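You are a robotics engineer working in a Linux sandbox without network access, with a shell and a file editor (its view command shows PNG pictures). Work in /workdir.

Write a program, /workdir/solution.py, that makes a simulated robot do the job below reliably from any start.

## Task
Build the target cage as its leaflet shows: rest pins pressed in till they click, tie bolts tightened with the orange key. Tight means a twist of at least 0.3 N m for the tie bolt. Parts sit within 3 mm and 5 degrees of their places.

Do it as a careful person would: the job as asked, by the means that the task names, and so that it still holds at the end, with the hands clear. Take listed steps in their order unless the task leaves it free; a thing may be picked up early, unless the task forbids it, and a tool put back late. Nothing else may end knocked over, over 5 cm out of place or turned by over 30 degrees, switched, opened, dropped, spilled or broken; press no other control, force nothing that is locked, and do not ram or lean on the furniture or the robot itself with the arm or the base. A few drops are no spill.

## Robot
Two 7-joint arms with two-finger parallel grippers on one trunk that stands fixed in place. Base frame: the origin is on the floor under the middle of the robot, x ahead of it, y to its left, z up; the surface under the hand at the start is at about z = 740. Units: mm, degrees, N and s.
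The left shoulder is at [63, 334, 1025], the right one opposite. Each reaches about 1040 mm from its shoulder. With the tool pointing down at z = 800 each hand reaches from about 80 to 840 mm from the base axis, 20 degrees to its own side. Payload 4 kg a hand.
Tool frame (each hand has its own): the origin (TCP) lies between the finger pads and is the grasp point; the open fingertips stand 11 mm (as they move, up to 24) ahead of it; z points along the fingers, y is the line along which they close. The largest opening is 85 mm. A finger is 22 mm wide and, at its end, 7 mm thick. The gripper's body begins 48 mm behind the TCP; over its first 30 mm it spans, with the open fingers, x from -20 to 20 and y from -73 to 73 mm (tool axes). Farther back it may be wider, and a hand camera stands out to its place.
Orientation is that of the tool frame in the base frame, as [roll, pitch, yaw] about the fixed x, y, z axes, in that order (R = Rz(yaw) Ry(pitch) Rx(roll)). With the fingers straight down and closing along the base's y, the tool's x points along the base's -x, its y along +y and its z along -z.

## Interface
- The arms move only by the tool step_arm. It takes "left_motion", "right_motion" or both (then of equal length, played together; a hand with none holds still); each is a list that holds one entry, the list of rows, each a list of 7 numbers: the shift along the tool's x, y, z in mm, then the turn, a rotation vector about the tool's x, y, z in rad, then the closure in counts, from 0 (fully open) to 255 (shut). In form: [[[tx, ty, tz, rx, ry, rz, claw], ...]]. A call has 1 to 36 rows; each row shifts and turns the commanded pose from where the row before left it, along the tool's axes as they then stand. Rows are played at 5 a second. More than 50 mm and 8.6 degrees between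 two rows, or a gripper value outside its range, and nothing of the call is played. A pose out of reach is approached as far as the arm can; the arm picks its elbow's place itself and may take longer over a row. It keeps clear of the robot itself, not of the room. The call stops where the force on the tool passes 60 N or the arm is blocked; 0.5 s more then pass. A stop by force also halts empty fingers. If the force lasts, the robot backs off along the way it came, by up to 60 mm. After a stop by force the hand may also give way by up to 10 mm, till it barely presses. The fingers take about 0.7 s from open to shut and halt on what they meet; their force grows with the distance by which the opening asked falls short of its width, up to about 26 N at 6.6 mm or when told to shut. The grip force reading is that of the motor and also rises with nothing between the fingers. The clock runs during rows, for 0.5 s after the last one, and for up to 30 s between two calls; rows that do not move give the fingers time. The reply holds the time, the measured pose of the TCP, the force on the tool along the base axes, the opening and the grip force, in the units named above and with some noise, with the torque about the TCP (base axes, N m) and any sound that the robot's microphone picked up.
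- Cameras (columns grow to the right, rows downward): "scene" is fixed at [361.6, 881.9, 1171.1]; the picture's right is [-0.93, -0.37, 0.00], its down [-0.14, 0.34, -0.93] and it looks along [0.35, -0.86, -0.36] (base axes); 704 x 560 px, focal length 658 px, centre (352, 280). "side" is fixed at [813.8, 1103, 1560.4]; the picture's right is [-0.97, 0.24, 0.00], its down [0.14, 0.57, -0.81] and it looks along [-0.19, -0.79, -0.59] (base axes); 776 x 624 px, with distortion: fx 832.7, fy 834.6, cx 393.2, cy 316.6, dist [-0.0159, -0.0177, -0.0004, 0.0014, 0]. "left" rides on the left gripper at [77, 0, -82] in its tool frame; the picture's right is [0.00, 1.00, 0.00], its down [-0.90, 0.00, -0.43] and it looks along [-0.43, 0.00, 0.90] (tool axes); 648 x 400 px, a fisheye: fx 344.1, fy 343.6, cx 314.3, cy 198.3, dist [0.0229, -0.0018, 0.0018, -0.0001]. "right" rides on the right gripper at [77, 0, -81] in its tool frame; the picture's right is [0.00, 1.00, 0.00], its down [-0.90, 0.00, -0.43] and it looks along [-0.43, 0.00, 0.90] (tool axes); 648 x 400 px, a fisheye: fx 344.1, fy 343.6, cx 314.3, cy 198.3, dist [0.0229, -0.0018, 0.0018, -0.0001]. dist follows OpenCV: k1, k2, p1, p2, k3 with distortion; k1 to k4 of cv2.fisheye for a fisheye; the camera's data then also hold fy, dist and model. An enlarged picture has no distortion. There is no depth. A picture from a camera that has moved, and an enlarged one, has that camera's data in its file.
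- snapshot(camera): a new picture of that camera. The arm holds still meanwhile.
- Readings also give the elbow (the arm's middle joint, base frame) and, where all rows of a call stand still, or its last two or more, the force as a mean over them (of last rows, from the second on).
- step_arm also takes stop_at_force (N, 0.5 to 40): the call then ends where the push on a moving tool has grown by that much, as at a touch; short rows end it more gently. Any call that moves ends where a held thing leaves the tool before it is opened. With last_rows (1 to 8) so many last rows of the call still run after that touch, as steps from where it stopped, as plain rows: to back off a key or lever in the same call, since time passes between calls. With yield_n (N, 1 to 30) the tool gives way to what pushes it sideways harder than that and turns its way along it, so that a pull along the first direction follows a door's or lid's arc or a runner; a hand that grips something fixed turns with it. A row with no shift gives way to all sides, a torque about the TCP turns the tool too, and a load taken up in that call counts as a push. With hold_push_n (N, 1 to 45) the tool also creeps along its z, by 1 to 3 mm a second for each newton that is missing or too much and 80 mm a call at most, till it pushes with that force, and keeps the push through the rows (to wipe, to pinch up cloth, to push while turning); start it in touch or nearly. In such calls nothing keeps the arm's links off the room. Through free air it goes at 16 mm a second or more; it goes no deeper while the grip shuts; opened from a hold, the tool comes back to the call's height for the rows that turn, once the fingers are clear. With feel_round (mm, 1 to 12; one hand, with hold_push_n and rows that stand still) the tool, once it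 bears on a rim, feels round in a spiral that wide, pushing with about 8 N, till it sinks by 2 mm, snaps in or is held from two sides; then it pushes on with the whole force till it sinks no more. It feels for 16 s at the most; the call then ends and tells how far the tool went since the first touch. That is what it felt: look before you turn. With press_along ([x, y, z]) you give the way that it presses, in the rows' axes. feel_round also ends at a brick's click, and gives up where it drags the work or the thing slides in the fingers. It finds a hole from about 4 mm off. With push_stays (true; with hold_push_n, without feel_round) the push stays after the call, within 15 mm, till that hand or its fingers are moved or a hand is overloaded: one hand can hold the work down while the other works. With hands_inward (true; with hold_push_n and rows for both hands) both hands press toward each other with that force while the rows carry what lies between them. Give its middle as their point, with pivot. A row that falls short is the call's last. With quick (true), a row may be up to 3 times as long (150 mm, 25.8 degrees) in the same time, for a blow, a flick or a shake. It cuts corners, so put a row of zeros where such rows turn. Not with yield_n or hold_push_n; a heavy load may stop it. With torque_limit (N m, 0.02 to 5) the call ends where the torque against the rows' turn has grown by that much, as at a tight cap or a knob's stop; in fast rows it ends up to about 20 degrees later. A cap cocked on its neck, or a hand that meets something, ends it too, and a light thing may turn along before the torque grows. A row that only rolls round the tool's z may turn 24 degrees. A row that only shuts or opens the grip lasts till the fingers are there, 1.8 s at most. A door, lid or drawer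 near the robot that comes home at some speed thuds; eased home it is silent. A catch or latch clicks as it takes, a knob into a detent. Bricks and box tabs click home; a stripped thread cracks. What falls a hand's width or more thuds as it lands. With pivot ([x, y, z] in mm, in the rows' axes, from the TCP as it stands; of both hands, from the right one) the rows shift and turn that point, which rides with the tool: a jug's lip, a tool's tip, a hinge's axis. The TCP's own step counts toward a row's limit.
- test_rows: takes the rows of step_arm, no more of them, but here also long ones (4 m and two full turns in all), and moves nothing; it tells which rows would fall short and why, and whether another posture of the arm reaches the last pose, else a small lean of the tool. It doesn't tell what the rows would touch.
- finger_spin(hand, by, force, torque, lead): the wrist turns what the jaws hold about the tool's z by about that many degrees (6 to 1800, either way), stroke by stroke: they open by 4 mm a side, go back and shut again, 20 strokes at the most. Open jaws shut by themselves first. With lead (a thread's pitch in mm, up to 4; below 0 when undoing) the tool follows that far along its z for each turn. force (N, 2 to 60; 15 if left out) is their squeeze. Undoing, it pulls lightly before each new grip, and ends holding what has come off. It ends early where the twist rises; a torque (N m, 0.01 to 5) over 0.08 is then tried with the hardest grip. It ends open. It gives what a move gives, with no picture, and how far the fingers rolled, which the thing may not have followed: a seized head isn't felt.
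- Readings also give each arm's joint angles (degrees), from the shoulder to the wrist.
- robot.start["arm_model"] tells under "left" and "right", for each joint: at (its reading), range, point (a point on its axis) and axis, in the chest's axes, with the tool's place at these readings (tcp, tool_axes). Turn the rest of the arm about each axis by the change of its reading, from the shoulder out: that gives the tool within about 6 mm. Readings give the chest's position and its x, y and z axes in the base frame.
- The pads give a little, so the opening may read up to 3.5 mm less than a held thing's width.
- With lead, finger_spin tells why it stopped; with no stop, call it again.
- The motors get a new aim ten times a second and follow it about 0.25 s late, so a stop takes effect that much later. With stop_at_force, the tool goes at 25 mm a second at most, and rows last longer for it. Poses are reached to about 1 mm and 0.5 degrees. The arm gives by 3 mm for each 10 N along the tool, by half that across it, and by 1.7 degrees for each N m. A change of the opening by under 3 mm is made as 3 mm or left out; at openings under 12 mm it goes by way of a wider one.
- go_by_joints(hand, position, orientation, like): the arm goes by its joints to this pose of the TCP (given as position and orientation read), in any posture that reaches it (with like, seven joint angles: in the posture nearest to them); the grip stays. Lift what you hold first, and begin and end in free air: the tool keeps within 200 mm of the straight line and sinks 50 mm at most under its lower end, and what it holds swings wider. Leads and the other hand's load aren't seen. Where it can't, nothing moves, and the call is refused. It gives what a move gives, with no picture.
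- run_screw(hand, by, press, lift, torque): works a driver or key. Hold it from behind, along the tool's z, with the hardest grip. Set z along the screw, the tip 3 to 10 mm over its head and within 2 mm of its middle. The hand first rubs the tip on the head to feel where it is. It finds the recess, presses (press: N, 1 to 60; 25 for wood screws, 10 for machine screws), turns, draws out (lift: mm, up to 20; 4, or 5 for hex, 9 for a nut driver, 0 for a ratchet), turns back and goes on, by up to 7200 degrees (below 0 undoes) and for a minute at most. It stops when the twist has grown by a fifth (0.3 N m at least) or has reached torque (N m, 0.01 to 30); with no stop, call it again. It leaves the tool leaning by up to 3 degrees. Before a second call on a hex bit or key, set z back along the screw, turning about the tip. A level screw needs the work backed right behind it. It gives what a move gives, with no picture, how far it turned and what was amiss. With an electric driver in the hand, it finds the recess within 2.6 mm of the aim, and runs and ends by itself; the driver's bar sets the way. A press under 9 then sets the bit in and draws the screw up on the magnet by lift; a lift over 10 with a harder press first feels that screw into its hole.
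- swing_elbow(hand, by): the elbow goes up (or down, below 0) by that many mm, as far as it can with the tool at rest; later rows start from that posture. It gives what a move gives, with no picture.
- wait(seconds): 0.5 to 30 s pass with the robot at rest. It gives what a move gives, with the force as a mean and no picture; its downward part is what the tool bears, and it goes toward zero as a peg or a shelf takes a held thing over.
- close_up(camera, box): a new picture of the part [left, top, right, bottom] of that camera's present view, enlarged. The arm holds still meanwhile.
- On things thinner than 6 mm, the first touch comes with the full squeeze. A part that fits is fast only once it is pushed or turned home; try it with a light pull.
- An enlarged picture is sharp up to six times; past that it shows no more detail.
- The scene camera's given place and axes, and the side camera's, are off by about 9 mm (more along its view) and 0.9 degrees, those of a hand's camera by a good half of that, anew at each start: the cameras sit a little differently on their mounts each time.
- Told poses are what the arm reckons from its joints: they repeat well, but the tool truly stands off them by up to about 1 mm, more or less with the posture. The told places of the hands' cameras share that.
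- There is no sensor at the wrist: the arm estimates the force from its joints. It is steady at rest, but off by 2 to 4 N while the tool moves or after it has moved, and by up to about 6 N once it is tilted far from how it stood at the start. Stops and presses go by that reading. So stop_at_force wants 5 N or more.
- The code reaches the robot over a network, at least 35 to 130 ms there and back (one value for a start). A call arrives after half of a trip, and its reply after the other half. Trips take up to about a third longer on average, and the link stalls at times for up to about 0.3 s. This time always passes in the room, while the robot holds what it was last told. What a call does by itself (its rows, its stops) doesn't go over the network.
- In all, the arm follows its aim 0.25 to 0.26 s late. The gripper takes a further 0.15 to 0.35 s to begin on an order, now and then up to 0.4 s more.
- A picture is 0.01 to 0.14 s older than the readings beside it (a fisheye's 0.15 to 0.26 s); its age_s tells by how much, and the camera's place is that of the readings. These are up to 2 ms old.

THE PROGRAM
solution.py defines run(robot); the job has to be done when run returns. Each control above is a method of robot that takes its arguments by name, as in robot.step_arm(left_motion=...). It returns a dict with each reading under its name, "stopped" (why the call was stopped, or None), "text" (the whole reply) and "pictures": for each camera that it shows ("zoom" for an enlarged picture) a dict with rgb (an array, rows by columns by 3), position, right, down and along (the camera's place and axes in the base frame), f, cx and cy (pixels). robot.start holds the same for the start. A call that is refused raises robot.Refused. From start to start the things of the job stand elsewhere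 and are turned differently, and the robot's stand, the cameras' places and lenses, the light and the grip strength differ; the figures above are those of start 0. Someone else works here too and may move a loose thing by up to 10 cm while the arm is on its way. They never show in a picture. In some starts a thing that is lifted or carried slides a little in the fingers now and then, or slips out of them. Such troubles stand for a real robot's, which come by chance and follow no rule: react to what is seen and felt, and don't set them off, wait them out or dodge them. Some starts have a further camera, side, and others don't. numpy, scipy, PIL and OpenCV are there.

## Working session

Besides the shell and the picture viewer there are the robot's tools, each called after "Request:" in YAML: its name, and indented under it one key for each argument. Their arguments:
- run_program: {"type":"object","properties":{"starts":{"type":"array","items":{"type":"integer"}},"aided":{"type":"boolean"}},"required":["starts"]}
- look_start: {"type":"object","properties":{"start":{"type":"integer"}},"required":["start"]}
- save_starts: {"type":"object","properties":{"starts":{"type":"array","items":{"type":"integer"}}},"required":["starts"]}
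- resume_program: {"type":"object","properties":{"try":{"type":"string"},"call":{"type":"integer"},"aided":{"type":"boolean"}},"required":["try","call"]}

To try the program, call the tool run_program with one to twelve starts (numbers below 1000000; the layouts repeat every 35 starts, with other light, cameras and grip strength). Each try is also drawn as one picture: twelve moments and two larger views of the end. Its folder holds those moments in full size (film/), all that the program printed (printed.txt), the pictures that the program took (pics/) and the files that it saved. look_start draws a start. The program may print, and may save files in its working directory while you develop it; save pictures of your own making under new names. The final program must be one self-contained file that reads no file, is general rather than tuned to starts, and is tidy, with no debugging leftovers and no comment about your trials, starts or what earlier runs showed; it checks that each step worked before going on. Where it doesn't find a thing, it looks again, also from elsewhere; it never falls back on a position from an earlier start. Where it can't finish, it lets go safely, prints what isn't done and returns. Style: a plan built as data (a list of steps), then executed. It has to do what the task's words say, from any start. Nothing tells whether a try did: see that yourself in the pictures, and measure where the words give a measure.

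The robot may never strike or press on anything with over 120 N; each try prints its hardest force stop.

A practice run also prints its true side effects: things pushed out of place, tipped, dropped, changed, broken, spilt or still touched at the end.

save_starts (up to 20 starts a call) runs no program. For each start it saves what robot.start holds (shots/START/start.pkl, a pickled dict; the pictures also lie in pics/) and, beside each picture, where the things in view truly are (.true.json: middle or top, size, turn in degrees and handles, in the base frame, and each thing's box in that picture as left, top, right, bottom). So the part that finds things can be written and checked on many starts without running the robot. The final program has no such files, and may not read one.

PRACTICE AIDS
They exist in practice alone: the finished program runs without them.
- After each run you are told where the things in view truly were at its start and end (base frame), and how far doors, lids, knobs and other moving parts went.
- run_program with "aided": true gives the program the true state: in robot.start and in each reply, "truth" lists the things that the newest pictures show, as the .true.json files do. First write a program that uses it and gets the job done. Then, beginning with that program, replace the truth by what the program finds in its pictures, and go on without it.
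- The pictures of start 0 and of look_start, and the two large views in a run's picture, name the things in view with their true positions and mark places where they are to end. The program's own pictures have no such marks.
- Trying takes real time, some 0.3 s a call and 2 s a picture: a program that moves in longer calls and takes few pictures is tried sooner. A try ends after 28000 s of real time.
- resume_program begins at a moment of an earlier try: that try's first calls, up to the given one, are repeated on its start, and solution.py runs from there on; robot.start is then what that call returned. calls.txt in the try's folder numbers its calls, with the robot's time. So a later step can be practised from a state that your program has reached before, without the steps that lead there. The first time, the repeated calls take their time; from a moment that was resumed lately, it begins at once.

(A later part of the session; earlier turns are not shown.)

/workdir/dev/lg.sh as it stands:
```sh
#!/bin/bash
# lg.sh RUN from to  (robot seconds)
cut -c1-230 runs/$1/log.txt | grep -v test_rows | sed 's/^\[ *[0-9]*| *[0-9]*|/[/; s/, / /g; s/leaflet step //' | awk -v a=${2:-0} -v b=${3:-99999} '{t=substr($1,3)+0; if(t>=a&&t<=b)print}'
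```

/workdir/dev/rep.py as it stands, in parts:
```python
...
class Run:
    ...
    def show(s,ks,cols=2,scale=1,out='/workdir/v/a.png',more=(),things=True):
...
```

```bash
cd /workdir; cat src/i_looking.py src/g_search.py
```

```text
# ---------------------------------------------------------------- moving about and looking

# Spots to look at, from the plate's middle (outward, left), with the hand's turn from outward and its tilt.
SURVEY = [(-170, -130, 0, 25), (-20, -190, -45, 25), (30, -20, 0, 50), (-20, -20, 70, 45), (-130, 30, 55, 20),
          (-190, 190, 0, 25), (-10, 130, -70, 45), (110, 230, 0, 45), (-10, 260, 45, 25), (-100, 90, -50, 15)]
WIDER_SURVEY = [(160, 300, 25, 55), (-120, 300, -60, 35), (60, 140, 30, 35), (-250, 60, 0, 10), (-200, -220, 50, 35),
                (60, -250, 10, 50), (90, 20, -45, 40), (-60, 420, 0, 35), (170, 420, -20, 50), (-80, -330, -20, 30)]
# Views of the plate by which a camera is seated: the turns and tilts that will do for each.
FAR_SIGHTS = [((-80, -60, -40), (25, 15, 35)), ((-30, -10), (35, 25)), ((0, 15, -15), (55, 48)), ((30, 10, -10), (0, 10, 20)),
              ((80, 60, 40), (25, 15, 35))]
CLOSE_SIGHTS = [((-85, -65, -45, -25), (20, 30, 10)), ((0, 15, -15), (50, 40)), ((85, 65, 45, 25), (20, 30, 10))]
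LOWEST_TRAVEL = 68.0


class Lookout:
    """Moves the arms through free air and keeps the bench up to date with what their cameras show."""

    def __init__(self, robot):
        self.robot, self.bench = robot, Bench()
        self.arms = [Arm(robot, "right"), Arm(robot, "left")]
        self.usable, self.active, self.home = self.arms, None, None
        self.focus, self.is_sure = None, False      # where the work was last, and whether all is known since

    def relief(self, without=()):
        """With room for the things that are still to be found."""
        return self.bench.relief(without, [Thing(UNSEEN, self.bench_frame())] * bool(self.lacking()))

    def bench_frame(self):
        """On the table where the plate first stood, x pointing away from the robot."""
        return upright((*self.home[:2, 3], self.bench.table), azimuth(self.home[:3, 3]))

    def way_to(self, arm, goal, opening):
        points = hand_points(max(opening, arm.opening), min(opening, arm.opening))
        if arm.load:
            points = np.vstack([points, carry(arm.held, arm.load.kind.shape.skin(7.0))])
        way = route(arm, arm.aim, goal, self.relief([arm.load]), points, self.bench.table + LOWEST_TRAVEL)
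        return way and way[1]

    def call_on(self, arm):
        if self.active is not arm:
            self.park(next(other for other in self.arms if other is not arm))
            self.active = arm

    def can_reach(self, arm, goal, opening, onward=()):
        """The way to the goal, if the arm can follow it and then the onward poses; it unwinds the arm if that helps."""
        if not self.way_to(arm, goal, opening):
            return None
        self.call_on(arm)
        for last_try in (not arm.is_wound, True):
            way = self.way_to(arm, goal, opening)
            if way and arm.can_follow([*way, *onward]):
                return way
            if last_try:
                return None
            self.unwind(arm)

    def travel(self, arm, goal, opening=None):
        """Goes there over all things, with the other arm out of the way; False if the arm can't."""
        way = self.can_reach(arm, goal, arm.opening if opening is None else opening)
        if not way:
            return False
        there = arm.glide(way, opening)
        if not there and not arm.reading["stopped"] and distance(arm.aim, goal) < 25:
            there = arm.glide(between(arm.aim, goal, 10, 3))
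        if arm.reading["stopped"]:
            raise Trouble(f"the {arm.name} arm did not get through: {arm.reading['stopped']}")
        return there

    def park(self, arm):
        if not arm.is_resting:
            way = self.way_to(arm, arm.rest, arm.opening)
            if not (way and arm.can_follow(way) and arm.glide(way)):
                self.unwind(arm)
        if not arm.is_resting:
            raise Trouble(f"the {arm.name} arm finds no way back to its resting place")

    def unwind(self, arm):
        """Back to the resting pose and the easy posture by the joints, from high up."""
        height = self.bench.table + 330 - arm.aim[2, 3]
        if height > 15:
            inward = level(azimuth(arm.shoulder - arm.aim[:3, 3]))
            low = raised(arm.aim, min(height, 100))
            ways = [between(arm.aim, low) + between(low, shifted(arm.aim, UP * height + inward * pull)) for pull in (0, 80, 160)]
            arm.glide(next(filter(arm.can_follow, ways), ways[-1]))
        if DEBUG: DEBUG("unwind", arm.name, arm.reading[arm.name + "_joint angles"], arm.aim[:3, 3])
        for outward in (None, 10, 60):
            if outward is not None:
                arm.swing_to(tool_pose(arm.shoulder + level(arm.side * outward) * 400 + UP * 130, arm.side * outward))
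            if arm.swing_to(arm.rest):
                break
            if DEBUG: DEBUG("no swing", outward)

    def watch(self, arms, point, turns, tilts, span, points=None, screens=()):
        """(arm, view) of the point by the first of the arms that gets to see it; None if none does."""
        for arm in arms:
            for goal in itertools.islice(vantages(arm, point, turns, tilts, span, self.relief(), screens), 5):
                if self.travel(arm, goal, WIDE_OPEN):
                    return arm, arm.look(points)
        return None

    def watch_spots(self, spots):
        """(arm, view) for each spot that can be seen; the arm that is out goes first."""
        points = [carry(self.bench_frame(), (x, y, 20)) for x, y, _, _ in spots]
        orders = [sorted(self.usable, key=lambda arm: np.linalg.norm(point - arm.shoulder) + arm.side * (60 - y))
                  for point, (_, y, _, _) in zip(points, spots)]
        seen = []
        for arms, point, (_, _, by, tilt) in sorted(zip(orders, points, spots), key=lambda job: job[0][0] is not self.active):
            seen.append(self.watch(arms, point, (by, 0.7 * by, 0.4 * by), (tilt, tilt + 10, tilt + 20), 320))
        return [sight for sight in seen if sight]

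    def find_plate(self):
        """Roughly, from the pictures at the start, else from where the arms can look."""
        def views():
            pictures = self.robot.start["pictures"]
            yield from (View(pictures[name]) for name in ("right", "left", "side", "scene") if name in pictures)
            for arm, heading in itertools.product(self.arms, (0, -40, 40)):
                arm.glide(between(arm.aim, tool_pose(arm.shoulder + level(heading) * 430 + UP * 90, heading, 20)))
                yield arm.look()

        for view in views():
            T = find_fixture(self.bench, PLATE, [view], pose((550, -100, 0)), (450, 750), range(0, 360, 5), slack=5)
            if T is not None:
                self.home = self.bench.add(PLATE, T).pose
                self.usable = [arm for arm in self.arms if np.linalg.norm((T[:3, 3] - arm.shoulder)[:2]) < 900]
                return
        raise Trouble("the base plate is not to be seen")

    def sight_plate(self, arm, turns, tilts, span):
        """(view, fit) of the bare plate, or None."""
        plate = self.bench.the(PLATE)
        yaws = yaw_of(plate.pose) + np.arange(-44, 45, 4)
        sight = self.watch([arm], plate.pose[:3, 3], turns, tilts, span, carry(plate.pose, 1.15 * PLATE.shape.hull))
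        if sight is None:
            return None
        view, screens = sight[1], self.bench.screens([plate])
        T = find_fixture(self.bench, PLATE, [view], plate.pose, (170, 130), yaws, slack=4)
        if T is not None:
            fit = fit_shape(PLATE.shape, T, [view], spread(6, 10, 1, 3), 6.0, screens)
            fit = fit_shape(PLATE.shape, fit.pose, [view], spread(10, 10, 2, 5), 2.0, screens)
            if DEBUG: DEBUG("sight", fit)
            if fit.merit > 0.7 and fit.count > 150:
                return view, fit
        T = find_fixture(self.bench, PLATE, [arm.look()], plate.pose, (260, 220), yaws, slack=4)
        plate.pose = plate.pose if T is None else T
        return None

    def seat_camera(self, arm, sights, span):
        """Works out how the arm's camera sits; gives the plate's pose as this arm finds it, or None."""
        sightings = []
        for _ in range(2):
            sightings += filter(None, [self.sight_plate(arm, turns, tilts, span) for turns, tilts in sights])
            while len(sightings) > len(sights) // 2 + 0.5:
                correction, mounting, T, discords = seat_camera(sightings, arm.mounting)
                if DEBUG: DEBUG("seat", arm, correction, T, discords)
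                if max(discords) < 8:
                    arm.mount, arm.mounting = arm.mount @ correction, mounting
                    return T
                del sightings[int(np.argmax(discords))]
        return None

    def seat_cameras(self, sights, span):
        """Seats the cameras and makes the arms agree on the plate's place; gives the arms for which that worked."""
        plate, seated = self.bench.the(PLATE), []
        for arm in sorted(self.usable, key=lambda arm: arm is not self.active):
            T = self.seat_camera(arm, sights, span)
            if T is None:
                continue
            if seated and distance(plate.pose, T) < 6:
                arm.shift_frame(plate.pose[:3, 3] - T[:3, 3])
            else:
                plate.pose, self.bench.table = upright(T[:3, 3], yaw_of(T)), T[2, 3] - PLATE_THICKNESS
            seated.append(arm)
        return seated

    def survey(self):
        """Finds all things, and how the cameras sit on the hands."""
        self.bench = Bench()
        self.find_plate()
        for arm in self.arms:
            self.unwind(arm)
        self.usable = self.seat_cameras(FAR_SIGHTS, 300)
        if not self.usable:
            raise Trouble("no camera gets a good view of the plate")
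        views = [view for _, view in self.watch_spots(SURVEY)]
        self.search(views, WIDER_SURVEY)
        self.seat_cameras(CLOSE_SIGHTS, 185)
        self.home = self.bench.the(PLATE).pose
        flat = [thing for thing in self.bench.things if thing.kind in (PLATE, RACK, STAND, LONG_BAR, SHORT_BAR)]
        self.bench.border = ConvexHull(np.vstack([carry(thing.pose, thing.kind.shape.hull)[:, :2] for thing in flat])).equations
        self.is_sure = True

    def has_surveyed(self):
        return self.bench.border is not None

    def lacking(self):
        return [kind for kind in (RACK, LEAFLET, *PARTS) if self.bench.missing(kind)]

    def search(self, views, spots, point=None):
        """Goes over the views, and then over more and more of the spots, till nothing is missing.

        The spots near the point come first; without one, those near where the missing thing belongs.
        """
        review(self.bench, views, self.bench_frame(), False)
        if self.lacking():
            review(self.bench, views, self.bench_frame(), True)
        while self.lacking() and spots:
            keepers = [thing for thing in self.bench.all(RACK) + self.bench.all(STAND) if self.lacking()[0] in dict(thing.kind.holes)]
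            near = point if point is not None else (keepers[0].pose if keepers else self.home)[:3, 3]
            near = carry(inverse(self.bench_frame()), near)[:2]
            spots = sorted(spots, key=lambda spot: np.linalg.norm(spot[:2] - near))
            views, spots = views + [view for _, view in self.watch_spots(spots[:4])], spots[4:]
            review(self.bench, views, self.bench_frame(), True)
        if self.lacking():
            raise Trouble("not to be found: " + ", ".join(kind.name for kind in self.lacking()))

    def look_again(self, point):
        """After a surprise: looks round the point, and farther if anything is missing then."""
        arms = sorted(self.usable, key=lambda arm: arm is not self.active)
        x, y, _ = carry(inverse(self.bench_frame()), point)
        point = carry(self.bench_frame(), (min(x, 110), y, 25))
        sights = [self.watch(arms, point, (by, 0.6 * by, 0.3 * by), (tilt, tilt + 12, tilt + 24), 280)
                  for by, tilt in ((-65, 35), (0, 45), (0, 10), (65, 35))]
        self.search([view for _, view in filter(None, sights)], SURVEY + WIDER_SURVEY, point)
        self.is_sure = True


# ---------------------------------------------------------------- finding things in pictures

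SURE = 0.66
WORK_AREA = (330, 480)


def middle_of(kind, T):
    return carry(T, kind.shape.hull.mean(0))


def lowest(kind, T):
    return carry(T, kind.shape.hull)[:, 2].min()


def tipped(kind, T, angles):
    """T tipped by the angles, lengthwise and sideways; a post also with each of its turns."""
    frame = upright(carry(T, kind.signs[0][1].hull.mean(0)), azimuth(T[:3, 2 if off_plumb(T) > 30 else 0]))
    return [frame @ tip @ inverse(frame) @ T @ double for axis in "xy" for tip in turns(axis, angles)
            for double in (kind.doubles if kind is POST and axis == "y" else [np.eye(4)])]


def best_views(views, kind, T, screens):
    """The views that show the thing, the clearest first."""
    points = carry(T, kind.shape.point[::max(1, len(kind.shape.point) // 30)]) + UP
    clearness = []
    for view in views:
        shown = view.inside(view.project(points), 5)
        for body in [*screens, *view.screens] if shown.any() else ():
            shown &= ~hidden(*body, view.eye, points, 0)
        clearness.append((shown.mean() > 0.3) * shown.mean() ** 2 * view.focal[0] / np.linalg.norm(points[0] - view.eye))
    return [views[k] for k in np.argsort(clearness)[::-1] if clearness[k]]


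def recognise(kind, guesses, views, screens, prior, reach, shape=None):
    """The best fit from any of the guesses: tried on two views, finished on three."""
    views, shape = best_views(views, kind, guesses[0], screens)[:3], shape or kind.shape
    if not views:
        return Fit(guesses[0])
    fits = [fit_apart(shape, guess, views[:2], prior, reach, screens) for guess in guesses]
    most = max(fit.count for fit in fits) + 1
    best = max(fits, key=lambda fit: fit.merit + 0.4 * fit.count / most)
    return best if best.merit < 0.5 or len(views) < 2 else fit_apart(shape, best.pose, views, prior, 2.5, screens)


def make_out(bench, kind, guess, views, thorough):
    """The fit of a part that is about a finger's width from the guess, and may be turned or lean."""
    screens = bench.screens()
    clear = best_views(views, kind, guess, screens)[:4]
    sights = np.array([view.eye - guess[:3, 3] for view in clear])
    if not clear or angle_between(sights, sights[0]).max() < 12:
        return Fit(guess)

    def refined(T):
        return recognise(kind, [T @ double for double in kind.doubles], clear, screens, spread(3, 3, 5, 10), 3.0)

    rough = fit_shape(kind.shape, guess, clear, spread(8, 5, 10, 20), 10.0, screens, rough=True)
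    fit = refined(rough.pose) if rough.support > 0.5 else Fit(guess)
    if thorough and fit.merit < SURE:
        starts = [shifted(guess, 10 * level(angle)) for angle in np.arange(0.0, 360, 60)]
        starts += tipped(kind, guess, (-22, 22))
        near = max((fit_shape(kind.shape, T, clear[:2], spread(8, 4, 12, 15), 8.0, screens) for T in starts), key=Fit.weight)
        fit = refined(near.pose) if near.support > 0.4 else fit
    if (0.42 if thorough else SURE) < fit.merit < 0.8:
        starts = tipped(kind, fit.pose, (-24, -12, 0, 12, 24))
        starts += [raised(T, bench.table - lowest(kind, T)) for T in starts]
        near = max((fit_shape(kind.shape, T, clear[:2], spread(5, 4, 8, 10), 4.0, screens) for T in starts), key=Fit.weight)
        fit = max(fit, refined(near.pose), key=lambda fit: fit.merit)
    return fit


def assembly(kind, contents):
    """One shape for a thing and the (kind, pose) pairs that sit in it."""
    shape = Shape(play=0.9).add(kind.shape, np.eye(4))
    for other, local in contents:
        shape.add(other.shape, local)
    return shape.done()


def find_fixture(bench, kind, views, frame, halves, yaws, contents=(), slack=1.0):
    """Where a thing that lies flat on the table is; None if the views don't show it. slack widens all doubts."""
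    base = pose((0, 0, bench.table - kind.shape.hull[:, 2].min()))
    signs = [(channel, sign, base @ local) for k, local in [(kind, np.eye(4)), *contents] for channel, sign in k.signs]
    screens = bench.screens(without=bench.family(bench.the(kind)))
    chart = Chart(views, frame, halves, [body for body in screens if body[0] is not LEAFLET.shape], 3.0)
    prior = spread(8, 2 * slack, 0.3 * slack, 5)
    for _, T in chart.peaks(signs, yaws, 3):
        guesses = [T @ base @ turn("z", angle) for angle in (0, -3, 3)]
        guesses += [shifted(T @ base, unit((T @ base)[:3, 3] - views[0].eye) * far * slack)
                    for far in (-4, -2, 2, 4) if slack > 1]
        fit = recognise(kind, guesses, views, screens, prior, 6.0, assembly(kind, contents))
        if fit.merit > 0.6:
            return upright((*fit.pose[:2, 3], (fit.pose if slack > 1 else base)[2, 3]), yaw_of(fit.pose))
    return None


def find_tray(bench, views):
    """Adds the tray, if the views show it beside the stand."""
    guesses = [bench.the(STAND).pose @ half @ TRAY_BESIDE_STAND for half in turns("z", (0, 180))]
    fits = [recognise(TRAY, [guess], views, bench.screens(), spread(8, 0.3, 0.1, 3), 8.0) for guess in guesses]
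    fit = max(fits, key=Fit.weight)
    if DEBUG: DEBUG("tray", fit.merit, fit.count, fit.pose[:3, 3])
    if fit.merit > 0.5:
        bench.add(TRAY, upright((*fit.pose[:2, 3], bench.table), yaw_of(fit.pose)))


def overlaps(kind, T, things):
    """Whether the core of a part at T lies inside one of the things."""
    core = carry(T, 0.6 * kind.shape.corners[0] + 0.4 * kind.shape.middles[0])
    core = np.vstack([core, core.mean(0)])
    return any(np.mean((carry(inverse(thing.pose), core) @ planes[:, :3].T + planes[:, 3]).max(1) < 0) > 0.2
               for thing in things for planes in thing.kind.shape.solids)


def find_parts(bench, kind, views, frame, halves, thorough, shunned):
    """Adds parts of this kind that the views show and the bench lacks; thorough also tries odd places and attitudes."""
    chart = Chart(views, frame, halves, [thing.body for thing in bench.parts() + list(shunned)])
    bars = {round(thing.pose[2, 3] + BAR_HEIGHT / 2 - bench.table) for thing in bench.cage() if thing.kind is LONG_BAR}
    levels = (0, PLATE_THICKNESS, RACK_THICKNESS, *bars) if thorough else (0,)
    trials = [(attitude, z) for attitude in kind.attitudes for z in levels]
    trials += [(attitude, 0) for attitude in kind.odd_attitudes if thorough]
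    candidates = []
    for attitude, z in trials:
        rest = kind.resting(attitude, bench.table + z)
        radius = max(np.linalg.norm(carry(rest, sign.hull)[:, :2], axis=1).max() for _, sign in kind.signs)
        yaws = np.arange(0, 360 if lean(attitude) % 90 else 180, 400 / radius)
        signs = [(channel, sign, rest) for channel, sign in kind.signs]
        candidates += [(score, T @ rest) for score, T in chart.peaks(signs, yaws, 10 + 2 * bench.missing(kind))]
    failures = 0
    for score, T in sorted(candidates, key=lambda candidate: -candidate[0]):
        if not bench.missing(kind) or score < 0.15 or failures > 40:
            break
        if overlaps(kind, T, bench.parts() + bench.all(LEAFLET)):
            continue
        fit = make_out(bench, kind, T, views, thorough)
        if DEBUG: DEBUG(kind, score, T, fit)
        sunk = bench.table - lowest(kind, fit.pose)
        if fit.merit > SURE and sunk < 4 and not overlaps(kind, fit.pose, bench.things):
            bench.add(kind, raised(standing(fit.pose), sunk * (sunk > -3)))
        else:
            failures += 1


def find_in_holes(bench, holder, views):
    """Adds the missing parts that sit in the holder."""
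    for kind, local in holder.kind.holes:
        T = holder.pose @ local
        if bench.missing(kind) and not overlaps(kind, T, bench.parts()):
            guesses = [T @ turn("z", angle) for angle in (range(0, 180, 30) if kind in (POST, KEY) else [0])]
            fit = recognise(kind, guesses, views, bench.screens(), spread(2, 1.5, 2, 15), 3.0)
            if DEBUG: DEBUG(kind, 0, T, fit)
            if fit.merit > SURE - (0.05 if holder.kind is PLATE else 0.15) and distance(fit.pose, T) < 8 and abs(fit.pose[2, 3] - T[2, 3]) < 4.5:
                found = raised(fit.pose, (T - fit.pose)[2, 3] * (holder.kind is not PLATE))
                bench.add(kind, local if kind is PIN else inverse(holder.pose) @ found, holder)


def standing(T):
    """T made plumb, if it nearly is."""
    return aligned(T, UP * np.sign(T[2, 2])) if off_plumb(T) < 5 else T


def laid_flat(kind, T):
    """T tipped into the nearest attitude in which the part can rest."""
    up = min((rest[2, :3] for rest in kind.rests), key=lambda up: angle_between(up, T[2, :3]))
    middle = pose(carry(T, kind.signs[0][1].hull.mean(0)))
    return middle @ inverse(aligned(np.eye(4), T[:3, :3] @ up)) @ inverse(middle) @ T


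def settled(bench, kind, T):
    """T as the part would rest on the table or on a fixture's top; None if it is far from that."""
    flat = laid_flat(kind, T)
    sunk = min((bench.table + z - lowest(kind, flat) for z in (0, PLATE_THICKNESS, RACK_THICKNESS)), key=abs)
    return raised(flat, sunk) if angle_between(flat[2, :3], T[2, :3]) < 12 and abs(sunk) < 5 else None


def rests_on(upper, lower):
    """Whether one part of the cage is stacked over the other."""
    low, high = (carry(thing.local, thing.kind.shape.hull) for thing in (lower, upper))
    return high[:, 2].max() > low[:, 2].max() + 5 and np.all(low.min(0)[:2] < high.max(0)[:2]) and \
        np.all(high.min(0)[:2] < low.max(0)[:2])


def check_fixture(bench, thing, views):
    """Follows a fixture that was moved; False if the views should show it and don't."""
    kind, contents = thing.kind, bench.contents(thing)
    screens = bench.screens(without=bench.family(thing))
    if len(best_views(views, kind, thing.pose, screens)) < min(2, len(views)):
        return True
    fit = recognise(kind, [thing.pose], views, screens, spread(3, 1, 0.2, 2), 4.0, assembly(kind, contents))
    found = upright((*fit.pose[:2, 3], thing.pose[2, 3]), yaw_of(fit.pose))
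    if fit.merit < 0.6:
        found = find_fixture(bench, kind, views, thing.pose, (280, 280), yaw_of(thing.pose) + np.arange(-45, 46, 3), contents)
    if found is not None:
        thing.pose = found
    return found is not None


def review(bench, views, frame, thorough):
    """Brings the bench up to date with the views: follows what was moved, forgets what is gone, adds what is missing."""
    for kind, heading in ((PLATE, 0), (RACK, 0), (LEAFLET, -90), (STAND, 0)):
        if bench.the(kind):
            check_fixture(bench, bench.the(kind), views)
            continue
        yaws = yaw_of(frame) + heading + (np.arange(-180, 180, 3) if thorough else np.arange(-42, 43, 3))
        T = find_fixture(bench, kind, views, frame, WORK_AREA, yaws, kind.holes if kind is RACK else ())
        if T is not None:
            bench.add(kind, T)
    if bench.the(STAND) and not bench.the(TRAY):
        find_tray(bench, views)
    confirmed = []
    for thing in sorted(bench.parts(), key=lambda thing: -thing.pose[2, 3]):
        screens = bench.screens([thing])
        covered = thing.seated and (thing.kind is PIN or any(rests_on(other, thing) for other in confirmed))
        if not covered and len(best_views(views, thing.kind, thing.pose, screens)) > 1:
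            fit = recognise(thing.kind, [thing.pose], views, screens, spread(2, 1.5, 2, 8), 3.0)
            if DEBUG: DEBUG("check", thing.kind.name, thing.pose[:3, 3], fit.merit, distance(fit.pose, thing.pose))
            if fit.merit < SURE - 0.12 or distance(fit.pose, thing.pose) > 5:
                bench.things.remove(thing)
                continue
        confirmed += [thing] * thing.seated
    for holder in bench.all(RACK) + bench.all(STAND) + bench.all(PLATE):
        find_in_holes(bench, holder, views)
    dark = bench.all(RACK) + bench.all(TRAY)
    for kind, (care, shunned) in itertools.product(PARTS, [(False, dark), (True, dark), (True, [])][:3 if thorough else 1]):
        if bench.missing(kind):
            find_parts(bench, kind, views, frame, WORK_AREA, care, shunned)
```

```bash
cd /workdir; cat src/e_bench.py; cat dev/rep.py; cat dev/t27.py
```

```text
# ---------------------------------------------------------------- kinds of things

@dataclass(eq=False)
class Grip:
    """Where the pads go, the line along which they close, and the width there; in the thing's frame."""
    point: tuple
    across: np.ndarray
    width: float
    cost: float = 0.0
    leans: tuple = (0, 90)      # how far from plumb the thing's z may be
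    headroom: float = None      # how far under the point the fingers may go, if the thing itself sets the limit


@dataclass(eq=False)
class Kind:
    name: str
    shape: Shape
    signs: list = ()            # (channel, shape): what stands out in a picture
    count: int = 1
    attitudes: list = (np.eye(4),)      # how it usually rests
    odd_attitudes: list = ()    # how it may come to rest after a fall
    doubles: list = (np.eye(4),)        # poses in its own frame that have the same signs
    likenesses: list = (np.eye(4),)     # poses in its own frame that leave it as it is
    grips: list = ()
    holes: list = ()            # (kind, pose) of what it can hold

    @property
    def is_round(self):
        return len(self.likenesses) > 12

    def rests(self):
        """All the attitudes in which it rests on a level face."""
        return [attitude @ likeness for attitude in self.attitudes if abs(wrap(lean(attitude), 90)) < 5 for likeness in self.likenesses]

    def resting(self, attitude, z):
        """The pose with this attitude in which it bears on height z, its signs over the origin."""
        middle = carry(attitude, np.vstack([sign.hull for _, sign in self.signs])).mean(0)
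        return shifted(attitude, (-middle[0], -middle[1], z - carry(attitude, self.shape.hull)[:, 2].min()))


def discs(centres, radius):
    shape = Shape()
    for centre in centres:
        shape.loft([(centre[2] - 1.5, circle(radius, 12)), (centre[2] + 1.5, circle(radius, 12))], centre=centre[:2])
    return shape.done()


def hole_signs(holes, radius):
    return [(GREY, discs([(x, y, 0) for x, y in holes], radius))]


def turns(axis, angles, about=(0, 0, 0)):
    return [pose(about) @ turn(axis, angle) @ inverse(pose(about)) for angle in angles]


def round_grips(z, width, **more):
    return [Grip((0, 0, z), level(angle), width, **more) for angle in np.arange(0.0, 180, 15)]


def bar_kind(name, half_span, dots, offsets):
    shape = bar_shape(half_span, dots)
    return Kind(name, shape, [(GREY, shape)], 2,
                odd_attitudes=[*turns("x", [90]), *turns("y", (10, 25, 45, 65, 90))], doubles=turns("x", (0, 90, 180, 270)),
                likenesses=[spin @ flip for spin in turns("z", (0, 180)) for flip in turns("x", (0, 180))],
                grips=[Grip((x, 0, 0), across, width, abs(x) / 40) for x in offsets
                       for across, width in ((level(90.0), 24.0), (UP, BAR_HEIGHT))])


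def post_kind():
    shape = post_shape()
    sides = [Grip((0, 0, z), level(angle), width, cost + 0.3 * (z == 0), leans) for z in (10, 0, -10)
             for first, width, cost, leans in ((30, 22.0, 0.0, (0, 90)), (0, 25.0, 0.0, (45, 90)), (0, 25.0, 1.0, (0, 45)))
             for angle in (first, first + 60.0, first + 120.0)]
    return Kind("post", shape, [(GREY, shape)], 8, turns("x", (0, 90, 66)), turns("x", (78, 50, 25)), turns("z", (0, 30, 60, 90)),
                [spin @ flip for spin in turns("z", (0, 120, 240)) for flip in turns("x", (0, 180))],
                sides + [Grip((0, 0, 0), UP, POST_BODY + 2 * SPIGOT, 1.0, (80, 90))])


def pin_kind():
    cap = Shape().lathe([(-11, 7.25), (0, 7.25)]).done()
    return Kind("rest pin", pin_shape(), [(WARM, cap)], 3, turns("y", [89.1]), turns("y", (60, 120, 0)),
                turns("x", range(0, 360, 30), (0, 0, -5.5)), turns("z", range(0, 360, 15)),
                round_grips(-10, 14.5) + round_grips(-24, 13.8, cost=1.0, leans=(20, 90)) +
                [Grip((0, 0, -(PIN_BODY + PIN_STEM) / 2), UP, PIN_BODY + PIN_STEM, 1.5, (80, 90))])


def bolt_kind():
    shape = bolt_shape()
    return Kind("tie bolt", shape, [(GREY, shape)], 4, turns("y", [87.1]), turns("y", (80, 70, 55, 40, 20)),
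                turns("x", (0, 180), (0, 0, -BOLT_LENGTH / 2)), turns("z", range(0, 360, 15)),
                round_grips(-2, 13.0, leans=(0, 15), headroom=5.3) +
                [grip for z in (-35, -60, -90, -125) for grip in round_grips(z, 7.7, cost=0.6 - z / 90, leans=(8, 90))])


def key_kind():
    handle = Shape().block(29, 7.8, -10, 10).done()
    return Kind("key", key_shape(), [(WARM, handle)], 1, turns("x", [86.7]), [*turns("x", (60, 110)), *turns("y", (45, 90))],
                turns("x", range(0, 360, 30)), turns("z", (0, 180)),
                [Grip((0, 0, -8), level(90.0), 15.7, leans=(0, 20)), Grip((0, 0, 0), level(0.0), 59.6, 1.0, (20, 90)),
                 *(Grip((x, 0, 0), across, width, 1.5, (20, 90)) for x in (-19, 19) for across, width in ((UP, 20), (level(90.0), 16))),
                 *(grip for z in (-28, -50, -72) for grip in round_grips(z, 6.4, cost=2.0, leans=(20, 90)))])


def leaflet_kind():
    drawing = Shape().add(Shape().block(62, 34, -8, 8).done(), DRAWING).done()
    return Kind("leaflet", leaflet_shape(), [(WARM, discs(DRAWN_PINS, 5.0)), (GREY, drawing)])


POST, PIN, BOLT, KEY, LEAFLET = post_kind(), pin_kind(), bolt_kind(), key_kind(), leaflet_kind()
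LONG_BAR = bar_kind("long bar", 80, (-48, -16, 16, 48), (0, -20, 20, -40, 40, -75, 75))
SHORT_BAR = bar_kind("short bar", 36, (-16, 16), (0, -15, 15, -30, 30, -42, 42))

STOREY = POST_BODY + BAR_HEIGHT
BOLT_TRAVEL, RECESS = 3.7, 4.0
PIN_SEATS = [pose((*hole, PIN_BODY)) for hole in PIN_HOLES]
LOWER_POST_SEATS, UPPER_POST_SEATS = ([pose((*hole, z + POST_BODY / 2)) for hole in CORNER_HOLES] for z in (0, STOREY))
LONG_BAR_SEATS = [pose((0, y, STOREY - BAR_HEIGHT / 2)) for y in (-36, 36)]
SHORT_BAR_SEATS = [upright((x, 0, 2 * STOREY - BAR_HEIGHT / 2), 90) for x in (-80, 80)]
BOLT_SEATS = [pose((*hole, 2 * STOREY + BOLT_WASHER + BOLT_TRAVEL)) for hole in CORNER_HOLES]
CAGE = [(PIN, PIN_SEATS), (POST, LOWER_POST_SEATS), (LONG_BAR, LONG_BAR_SEATS), (POST, UPPER_POST_SEATS),
        (SHORT_BAR, SHORT_BAR_SEATS), (BOLT, BOLT_SEATS)]

PLATE = Kind("plate", plate_shape(), hole_signs(CORNER_HOLES, 7.5) + hole_signs(PIN_HOLES, 4.5) +
             [(WARM, Shape().block(50, 3, -1.5, 1.5, (0, -49)).done())],
             holes=[(kind, seat) for kind, seats in CAGE for seat in seats] +
             [(KEY, raised(seat, KEY_LENGTH - RECESS - BOLT_TRAVEL / 2)) for seat in BOLT_SEATS])
STAND = Kind("post stand", stand_shape(), hole_signs(STAND_HOLES, 8.0),
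             holes=[(POST, pose((*hole, POST_BODY / 2))) for hole in STAND_HOLES])
RACK = Kind("rack", rack_shape(), hole_signs([(0, 0), *RACK_PINS, *RACK_BOLTS], 4.5),
            holes=[(KEY, upright((0, 0, KEY_LENGTH - RACK_DEPTH), 90)), *((PIN, pose((*h, PIN_BODY))) for h in RACK_PINS),
                   *((BOLT, pose((*h, BOLT_LENGTH - RACK_DEPTH))) for h in RACK_BOLTS)])
TRAY = Kind("tray", tray_shape())
TRAY_BESIDE_STAND = pose((-45, 229, -STAND_THICKNESS))
PARTS = (KEY, PIN, BOLT, LONG_BAR, SHORT_BAR, POST)
UNSEEN = Kind("room for what is not yet seen", Shape().block(500, 700, 0, 165).block(250, 700, 0, 300, (370, 0)).done())


# ---------------------------------------------------------------- what is known of the bench

@dataclass(eq=False)
class Thing:
    """Its pose counts from the thing that it sits in, if there is one."""
    kind: Kind
    local: np.ndarray
    holder: "Thing" = None
    seated: bool = False        # seen from close by to be home in the cage
    tight: bool = False
    hemmed_in: bool = False     # the cage is being taken apart to get at it
    stops: int = 0              # how often it was laid down on its way to the cage
    misses: int = 0             # how often the key did not find its recess

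    @property
    def pose(self):
        return self.local if self.holder is None else self.holder.pose @ self.local

    @pose.setter
    def pose(self, T):
        self.local = T if self.holder is None else inverse(self.holder.pose) @ T

    @property
    def body(self):
        return self.kind.shape, self.pose


class Relief:
    """The height of the bench at each spot, with the things on it widened by each of three margins."""
    CELL, LOW, SIZE, MARGINS = 1.5, np.array([-150.0, -1050.0]), (900, 1400), (2.0, 5.0, 12.0)

    def __init__(self, table, things):
        self.tops = np.full((len(self.MARGINS), *self.SIZE), table, np.float32)
        for thing in things:
            (row, column), patch = self.patch(thing.kind.shape, thing.pose.round(3).tobytes())
            window = self.tops[:, row:row + patch.shape[1], column:column + patch.shape[2]]
            np.maximum(window, patch[:, :window.shape[1], :window.shape[2]], out=window)

    @classmethod
    def cells(cls, points):
        return np.clip((points[..., :2] - cls.LOW) / cls.CELL + 0.5, 0, np.array(cls.SIZE) - 1).astype(int)

    @classmethod
    @functools.lru_cache(200)
    def patch(cls, shape, pose_bytes):
        T = np.frombuffer(pose_bytes).reshape(4, 4)
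        hull = carry(T, shape.hull)
        low, high = cls.cells(hull.min(0) - 15), cls.cells(hull.max(0) + 15) + 1
        spots = cls.LOW + cls.CELL * np.moveaxis(np.mgrid[low[0]:high[0], low[1]:high[1]], 0, -1)
        top = np.zeros(high - low, np.float32)
        for planes in shape.solids:
            planes = planes @ inverse(T)
            rise = np.where(np.abs(planes[:, 2]) < 1e-6, 1e-6, planes[:, 2])
            heights = -(spots @ planes[:, :2].T + planes[:, 3]) / rise
            roof, floor = heights[..., rise > 0].min(-1), heights[..., rise < 0].max(-1)
            top = np.maximum(top, np.where(roof > floor, roof, 0).astype(np.float32))
        sizes = [2 * round(margin / cls.CELL) + 1 for margin in cls.MARGINS]
        return low, np.array([cv2.dilate(top, cv2.getStructuringElement(cv2.MORPH_ELLIPSE, (k, k))) for k in sizes])

    def height(self, points, grade):
        cells = self.cells(np.asarray(points))
        return self.tops[grade, cells[..., 0], cells[..., 1]]

    def gap(self, points, grade):
        """How far the points could sink."""
        return np.min(points[..., 2] - self.height(points, grade), -1)

    def room(self, points):
        """How many of the margins the points keep."""
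        return sum(self.gap(points, grade) > 0.8 for grade in range(len(self.MARGINS)))


TABLE_GUESS = 740.0


class Bench:
    def __init__(self, things=(), table=TABLE_GUESS):
        self.things, self.table = list(things), table
        self.border = None      # the lines round all that is known to be table

    def overhang(self, points):
        """How far the points lie outside the border."""
        return (points[..., :2] @ self.border[:, :2].T + self.border[:, 2]).max(-1)

    def all(self, kind):
        return [thing for thing in self.things if thing.kind is kind]

    def the(self, kind):
        return next(iter(self.all(kind)), None)

    def parts(self):
        return [thing for thing in self.things if thing.kind.grips]

    def loose(self):
        return [thing for thing in self.parts() if thing.holder is not self.the(PLATE)]

    def cage(self):
        return [thing for thing in self.parts() if thing.holder is self.the(PLATE)]

    def contents(self, holder, without=()):
        return [(thing.kind, thing.local) for thing in self.things if thing.holder is holder and thing not in without]

    def occupant(self, holder, local):
        return next((thing for thing in self.things if thing.holder is holder and distance(thing.local, local) < 6), None)

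    def missing(self, kind):
        return kind.count - len(self.all(kind))

    def family(self, holder):
        return [thing for thing in self.things if holder is not None and holder in (thing, thing.holder)]

    def add(self, kind, local, holder=None):
        self.things.append(Thing(kind, local, holder))
        return self.things[-1]

    def relief(self, without=(), more=()):
        return Relief(self.table, [thing for thing in self.things if thing not in without] + list(more))

    def screens(self, without=()):
        return [thing.body for thing in self.things if thing not in without]
from tools import *
import lay
OFFLINE=1
load(globals(),'zz'); exec(open('/workdir/dev/hook.py').read())
import json,types,time
from PIL import Image
def pic(f):
    d=json.load(open(f[:-4]+'.json')); d['rgb']=np.array(Image.open(f).convert('RGB')); return d
class Run:
    def __init__(s,d,name='bench.pkl'):
        s.d=sorted(glob.glob(f'/workdir/runs/{d}'+('' if 'start' in d else '*')))[0]; s.n=int(s.d.split('start')[1])
        s.L=restore(s.d+'/'+name,None,Fitter); s.b=s.L.bench; s.arms={a.name:a for a in s.L.arms}
        st=[f for f in (s.d+'/bench.pkl',) if os.path.exists(f)]
        if st and name!='bench.pkl': restore(st[0],None,Lookout)
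        s.views=list(_ST['views'])
        fs=[f for f in sorted(glob.glob(s.d+'/pics/*.png'),key=lambda f:int(os.path.basename(f).split('_')[0])) if not os.path.basename(f).startswith('000')]
        s.files=[None]*(len(s.views)-len(fs))+fs
    def view(s,k):
        name,cam,tool,op,c=s.views[k]; p=pic(s.files[k]); v=View(p,cam,[(hand_shape(round(op)),tool)]); v.rgb=p['rgb']; v.tool=tool; v.arm=s.arms[name]; return v
    def show(s,ks,cols=2,scale=1,out='/workdir/v/a.png',more=(),things=True):
        ims=[]
        for k in ks:
            v=s.view(k); im=np.ascontiguousarray(v.rgb[...,::-1])
            for t in s.b.things*things:
                if t.kind is not UNSEEN: im=overlay(v,[t.body],s.b.screens([t]),im=im)
            if more: im=overlay(v,more,im=im)
            cv2.putText(im,str(k),(5,25),0,.8,(255,0,255),2); ims.append(im)
        mont(ims,out,cols,scale)
    def table(s):
        for t in s.b.things: print('%-10s'%t.kind.name,t.pose[:3,3].round(1),'yaw %.0f lean %.0f'%(yaw_of(t.pose),lean(t.pose)),t.holder.kind.name if t.holder else '')
from rep import *
import sys
from rep import _ST,_KINDS
ims=[]
for spec in sys.argv[3:]:
    name,ks=spec.split(':'); r=Run(name)
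    fits={(n,k):(name,T) for n,k,name,T in _ST['fits'] if k!='holder'}
    for k in map(int,ks.split(',')):
        v=r.view(k)
        nm,T=next(f for (n,_),f in fits.items() if n==k)
        im=overlay(v,[(_KINDS[nm].shape,T)])
        cv2.putText(im,name[9:]+':'+str(k),(5,25),0,.8,(255,0,255),2); ims.append(cv2.resize(im,(648,648*im.shape[0]//im.shape[1])))
        print(k,nm,v.focal[0],T[:3,3].round(1),'lean %.1f'%lean(T),tool_angles(v.tool).round(0),v.arm.name)
mont(ims,'/workdir/v/a.png',int(sys.argv[1]),float(sys.argv[2]))
```

```bash
cd /workdir; ls runs/025_start11 | grep -v ck; ls runs/025_start11/film; cat dev/hook.py | head -90; dev/lg.sh 025_start10 770 1130
```

```text
bench.pkl
calls.txt
film
film.png
log.txt
pics
printed.txt
solution.py
00_0s.png
01_43s.png
02_69s.png
03_131s.png
04_192s.png
05_271s.png
06_335s.png
07_464s.png
08_644s.png
09_858s.png
10_954s.png
11_1084s.png

import pickle as _pk, time as _tm, io as _io
_T0=_tm.time()
def _f(a,n=1): return np.round(np.asarray(a,float),n).tolist()
_LOG=open('log.txt','w') if 'OFFLINE' not in globals() else None
_ST=dict(calls=0,t=0,views=[])
def say(*a,loud=False):
    s=f'[{_tm.time()-_T0:4.0f}|{_tm.process_time():4.0f}|t{_ST["t"]:.0f}|c{_ST["calls"]}|v{len(_ST["views"])-1}] '+' '.join(str(x) for x in a)
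    if _LOG: _LOG.write(s+'\n'); _LOG.flush()
    if loud or not _LOG: print(s,flush=True)
_B=[]
def _dbg(k,*a):
    if k=='seat':
        arm,c,T,d=a; say('seat',arm.name,_f(c[:3,3]),_f(np.degrees(twist_between(np.eye(4),c)[3:]),2),'plate',_f(T[:3,3]),_f(yaw_of(T)),_f(lean(T),2),'off',_f(arm.offset),_f(d))
    elif k=='sight': a[0].merit<.9 and say('sight %.2f'%a[0].merit,a[0].count,_f(a[0].pose[:3,3]))
    elif k=='step': _ST['b']=None; _B[:]=[a[1]]; dump(a[1],f'ck{_ST["calls"]}.pkl'); say('STEP',a[0])
    elif k=='ck': dump(_B[0],f'ck{_ST["calls"]}.pkl'); say('CK')
    elif k=='check' and a[2]>.7: pass
    elif k=='trouble':
        say('TROUBLE',a[0],'' if isinstance(a[0],Trouble) else 'EXC '+''.join(__import__('traceback').format_exception(a[0]))); _B.append(1)
        _ST['troubles']=_ST.get('troubles',0)+1
        if _ST['troubles']>MAXT: raise Trouble('dev stop')
    elif isinstance(k,str):
        if len(a)>2 and isinstance(a[-2],Shape):
            sh,T=a[-2:]; a=a[:-2]; n=len(_ST['views'])-1
            if k!='holder': _ST.setdefault('fits',[]).append((n-(k=='inspect' and _ST.get('two',0)==n),k,a[0],T))
            else: _ST['two']=n; _ST.setdefault('fits',[]).append((n,k,(a[0],[(x.name,l) for x,l in _B[0].bench.contents(_B[0].bench.the(_KINDS[a[0]]))]),T))
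            c=carry(T,(sh.hull.max(0)+sh.hull.min(0))/2 if k!='holder' else (0,0,-7)); tr=[t for t in _ST.get('truth',[]) if np.linalg.norm(t['centre']-c)<25]
            if tr:
                t=min(tr,key=lambda t:np.linalg.norm(t['centre']-c)); a=(*a,'| err',_f(c-t['centre']),t['yaw'],t['tilt'])
        say(k,*[_f(x,2) if isinstance(x,(np.ndarray,float,np.floating)) else x for x in a])
DEBUG=_dbg
_look=Arm.look
def look(self,points=None):
    v=_look(self,points); _ST['views'].append((self.name,v.pose,v.screens[0][1],self.opening,_ST['calls'])); return v
Arm.look=look
_review=review
def review(bench,views,outward,thorough):
    _review(bench,views,outward,thorough); say('review',len(views),thorough,{k.name:bench.missing(k) for k in (RACK,LEAFLET,STAND,*PARTS) if bench.missing(k)})
_KINDS={k.name:k for k in (PLATE,RACK,STAND,TRAY,LEAFLET,UNSEEN,*PARTS)}
class _Spy:
    def __init__(s,r): s._r=r; s.start=r.start; s.Refused=r.Refused
    def __getattr__(s,n):
        f=getattr(s._r,n)
        def g(*a,**k):
            _ST['calls']+=1; r=f(*a,**k); _ST['t']=r.get('t',_ST['t'])
            if r.get('truth'): _ST['truth']=r['truth']['things'] if isinstance(r['truth'],dict) else r['truth']
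            if r.get('heard') or (r.get('stopped') and 'stop_at_force' not in k): say('  !',n,r.get('heard'),r.get('stopped'))
            if n=='test_rows' and 'every row is in reach' not in r['text']: say('  test_rows:',r['text'][:130].replace('\n',' | '))
            return r
        return g
class _P(_pk.Pickler):
    def persistent_id(s,o):
        if isinstance(o,Kind): return ('kind',o.name)
        if isinstance(o,_Spy): return ('robot',)
        if isinstance(o,View): return ('view',{k:v for k,v in o.__dict__.items() if k in('pose','focal','centre','lens','size')})
        if isinstance(o,Thing) : return ('thing',id(o),o.__dict__) if id(o) not in s.seen and not s.seen.add(id(o)) else ('thing',id(o),None)
        if isinstance(o,(Arm,Bench)): return ('obj',type(o).__name__,id(o),o.__dict__ if id(o) not in s.seen and not s.seen.add(id(o)) else None)
def dump(b,name):
    for a in b.arms: a.reading={k:v for k,v in a.reading.items() if k!='pictures'}
    with open(name,'wb') as f: p=_P(f); p.seen=set(); p.dump(({k:v for k,v in b.__dict__.items() if k not in('efforts','seats')},_ST))
def restore(name,robot,cls):
    objs={}
    class U(_pk.Unpickler):
        def persistent_load(s,i):
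            if i[0]=='kind': return _KINDS[i[1]]
            if i[0]=='robot': return robot
            if i[0]=='view': v=View.__new__(View); v.__dict__.update(i[1]); v.screens=[]; return v
            c,k,d=(Thing,i[1],i[2]) if i[0]=='thing' else (globals()[i[1]],i[2],i[3])
            o=objs.setdefault(k,c.__new__(c))
            if d is not None: o.__dict__.update(d)
            return o
    d,st=U(open(name,'rb')).load(); b=cls.__new__(cls); b.__dict__.update(d); b.efforts={}; b.__dict__.pop('seats',0); b.__dict__.setdefault('is_sure',True); b.bench.__dict__.setdefault('border',ConvexHull(np.vstack(b.bench.ground)[:,:2]).equations if getattr(b.bench,'ground',0) else None); _ST.update(st); return b
[t772|c576|v147] load short bar 0.9 156 [-0.1 0.96 0.38 0.02 0.57 -0.03] | err [0.5 0.5 -1.4] 79.0 0
[t772|c577|v148] holder plate 0.84 759 967 [1.17 1.06 0.07] 169.47 0.03 | err [1.7 0.5 -1.4] 169.0 0
[t776|c579|v148] lower 7.0 -0.05 -0.05 [0.32 0.18] [-0.7 0.8 2.3] 
[t780|c584|v150] holder plate 0.84 810 1004 [0.07 -0.21 0.04] 169.45 0.02 | err [1.7 0.3 -1.5] 169.0 0
[t780|c584|v150] inspect short bar 0.84 155 [-0.11 0.02 -0.51 -0.5 0.05 0.3] | err [0.9 1.0 -2.0] 80.0 0
[t780|c584|v150] STEP drop in a tie bolt (1 of 4)
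[t784|c588|v151] take tie bolt left 35.0 0.96 90 [-1.29 0.09 0.07 0.21 0.37 0.05] | err [-0.3 -0.2 -1.0] -93.0 0
[t789|c591|v151] grip 13.1 [-0.15 0.63 0.21]
[t795|c595|v152] tip 0.5 33 0.0 0.0 0
[t795|c595|v152] load tie bolt 0.5 33 [0.01 0.21 -0.04 -0.0 -0.0 -0.0] | err [0.2 -0.5 -1.7] -69.0 0
[t795|c596|v153] holder plate 1.0 297 299 [0.3 -1.42 -0.14] 169.8 0.03 | err [2.0 -1.2 -1.7] 169.0 0
[t812|c600|v153] lower 127.5 0.69 0.69 [-1.41 -0.03] [-2.3 -0.9 1.3] 
[t816|c605|v155] holder plate 0.85 460 506 [-0.67 -0.11 -0.06] 169.79 0.02 | err [1.4 -1.3 -1.6] 170.0 0
[t816|c605|v155] inspect tie bolt 0.57 62 [-0.72 -0.48 0.23 0.28 0.98 -0.03] | err [-1.5 -1.2 -1.3] -68.0 0
[t816|c605|v155] STEP drop in a tie bolt (2 of 4)
[t820|c609|v156] take tie bolt left 35.0 0.94 88 [-1.37 0.36 0.01 0.17 0.35 0.01] | err [-0.5 -1.0 -1.1] -93.0 0
[t825|c612|v156] grip 13.1 [-0.37 -0.36 0.37]
[t830|c616|v157] tip 0.34 27 0.0 0.0 0
[t830|c616|v157] load tie bolt 0.34 27 [-0.05 0.13 -0.09 -0.0 -0.0 -0.0] | err [0.5 -0.5 -1.1] -78.0 0
[t830|c617|v158] holder plate 0.81 329 408 [0.25 0.35 -0.14] 169.97 0.03 | err [1.6 -0.9 -1.7] 170.0 0
[t849|c621|v158] lower 127.5 0.37 0.37 [-0.9 -0.39] [-1.6 -1.2 0.4] 
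[t852|c626|v160] holder plate 0.74 221 273 [-0.58 0.04 -0.14] 169.77 0.07 | err [1.0 -0.9 -1.7] 170.0 0
[t852|c626|v160] inspect tie bolt 0.51 57 [-0.52 -0.49 0.24 0.43 0.7 0.2] | err [-0.1 -0.5 -1.3] -77.0 0
[t852|c626|v160] TROUBLE the tie bolt is not where it was put 
[t852|c626|v160] STEP take stock after a surprise
[t865|c639|v164] review 4 False {'tie bolt': 1}
[t865|c639|v164] review 4 True {'tie bolt': 1}
[t916|c653|v168] review 8 True {'tie bolt': 1}
[t964|c667|v172] review 12 True {'tie bolt': 1}
[t1013|c681|v176] review 16 True {'tie bolt': 1}
[t1059|c695|v180] review 20 True {'tie bolt': 1}
[t1103|c707|v184] review 24 True {'tie bolt': 1}
[t1103|c707|v184] TROUBLE not to be found: tie bolt 
[t1103|c707|v184] STEP take stock after a surprise
```

```bash
cd /workdir/dev; cat > t80.py <<'E'
from rep import *
import sys
r=Run(sys.argv[1]); r.show([int(k) for k in sys.argv[2].split(',')],int(sys.argv[3]),float(sys.argv[4]),things=len(sys.argv)>5)
E
python t80.py 025_start11 124,125,126,127,128,129 2 1
```

```text
(no output)
```

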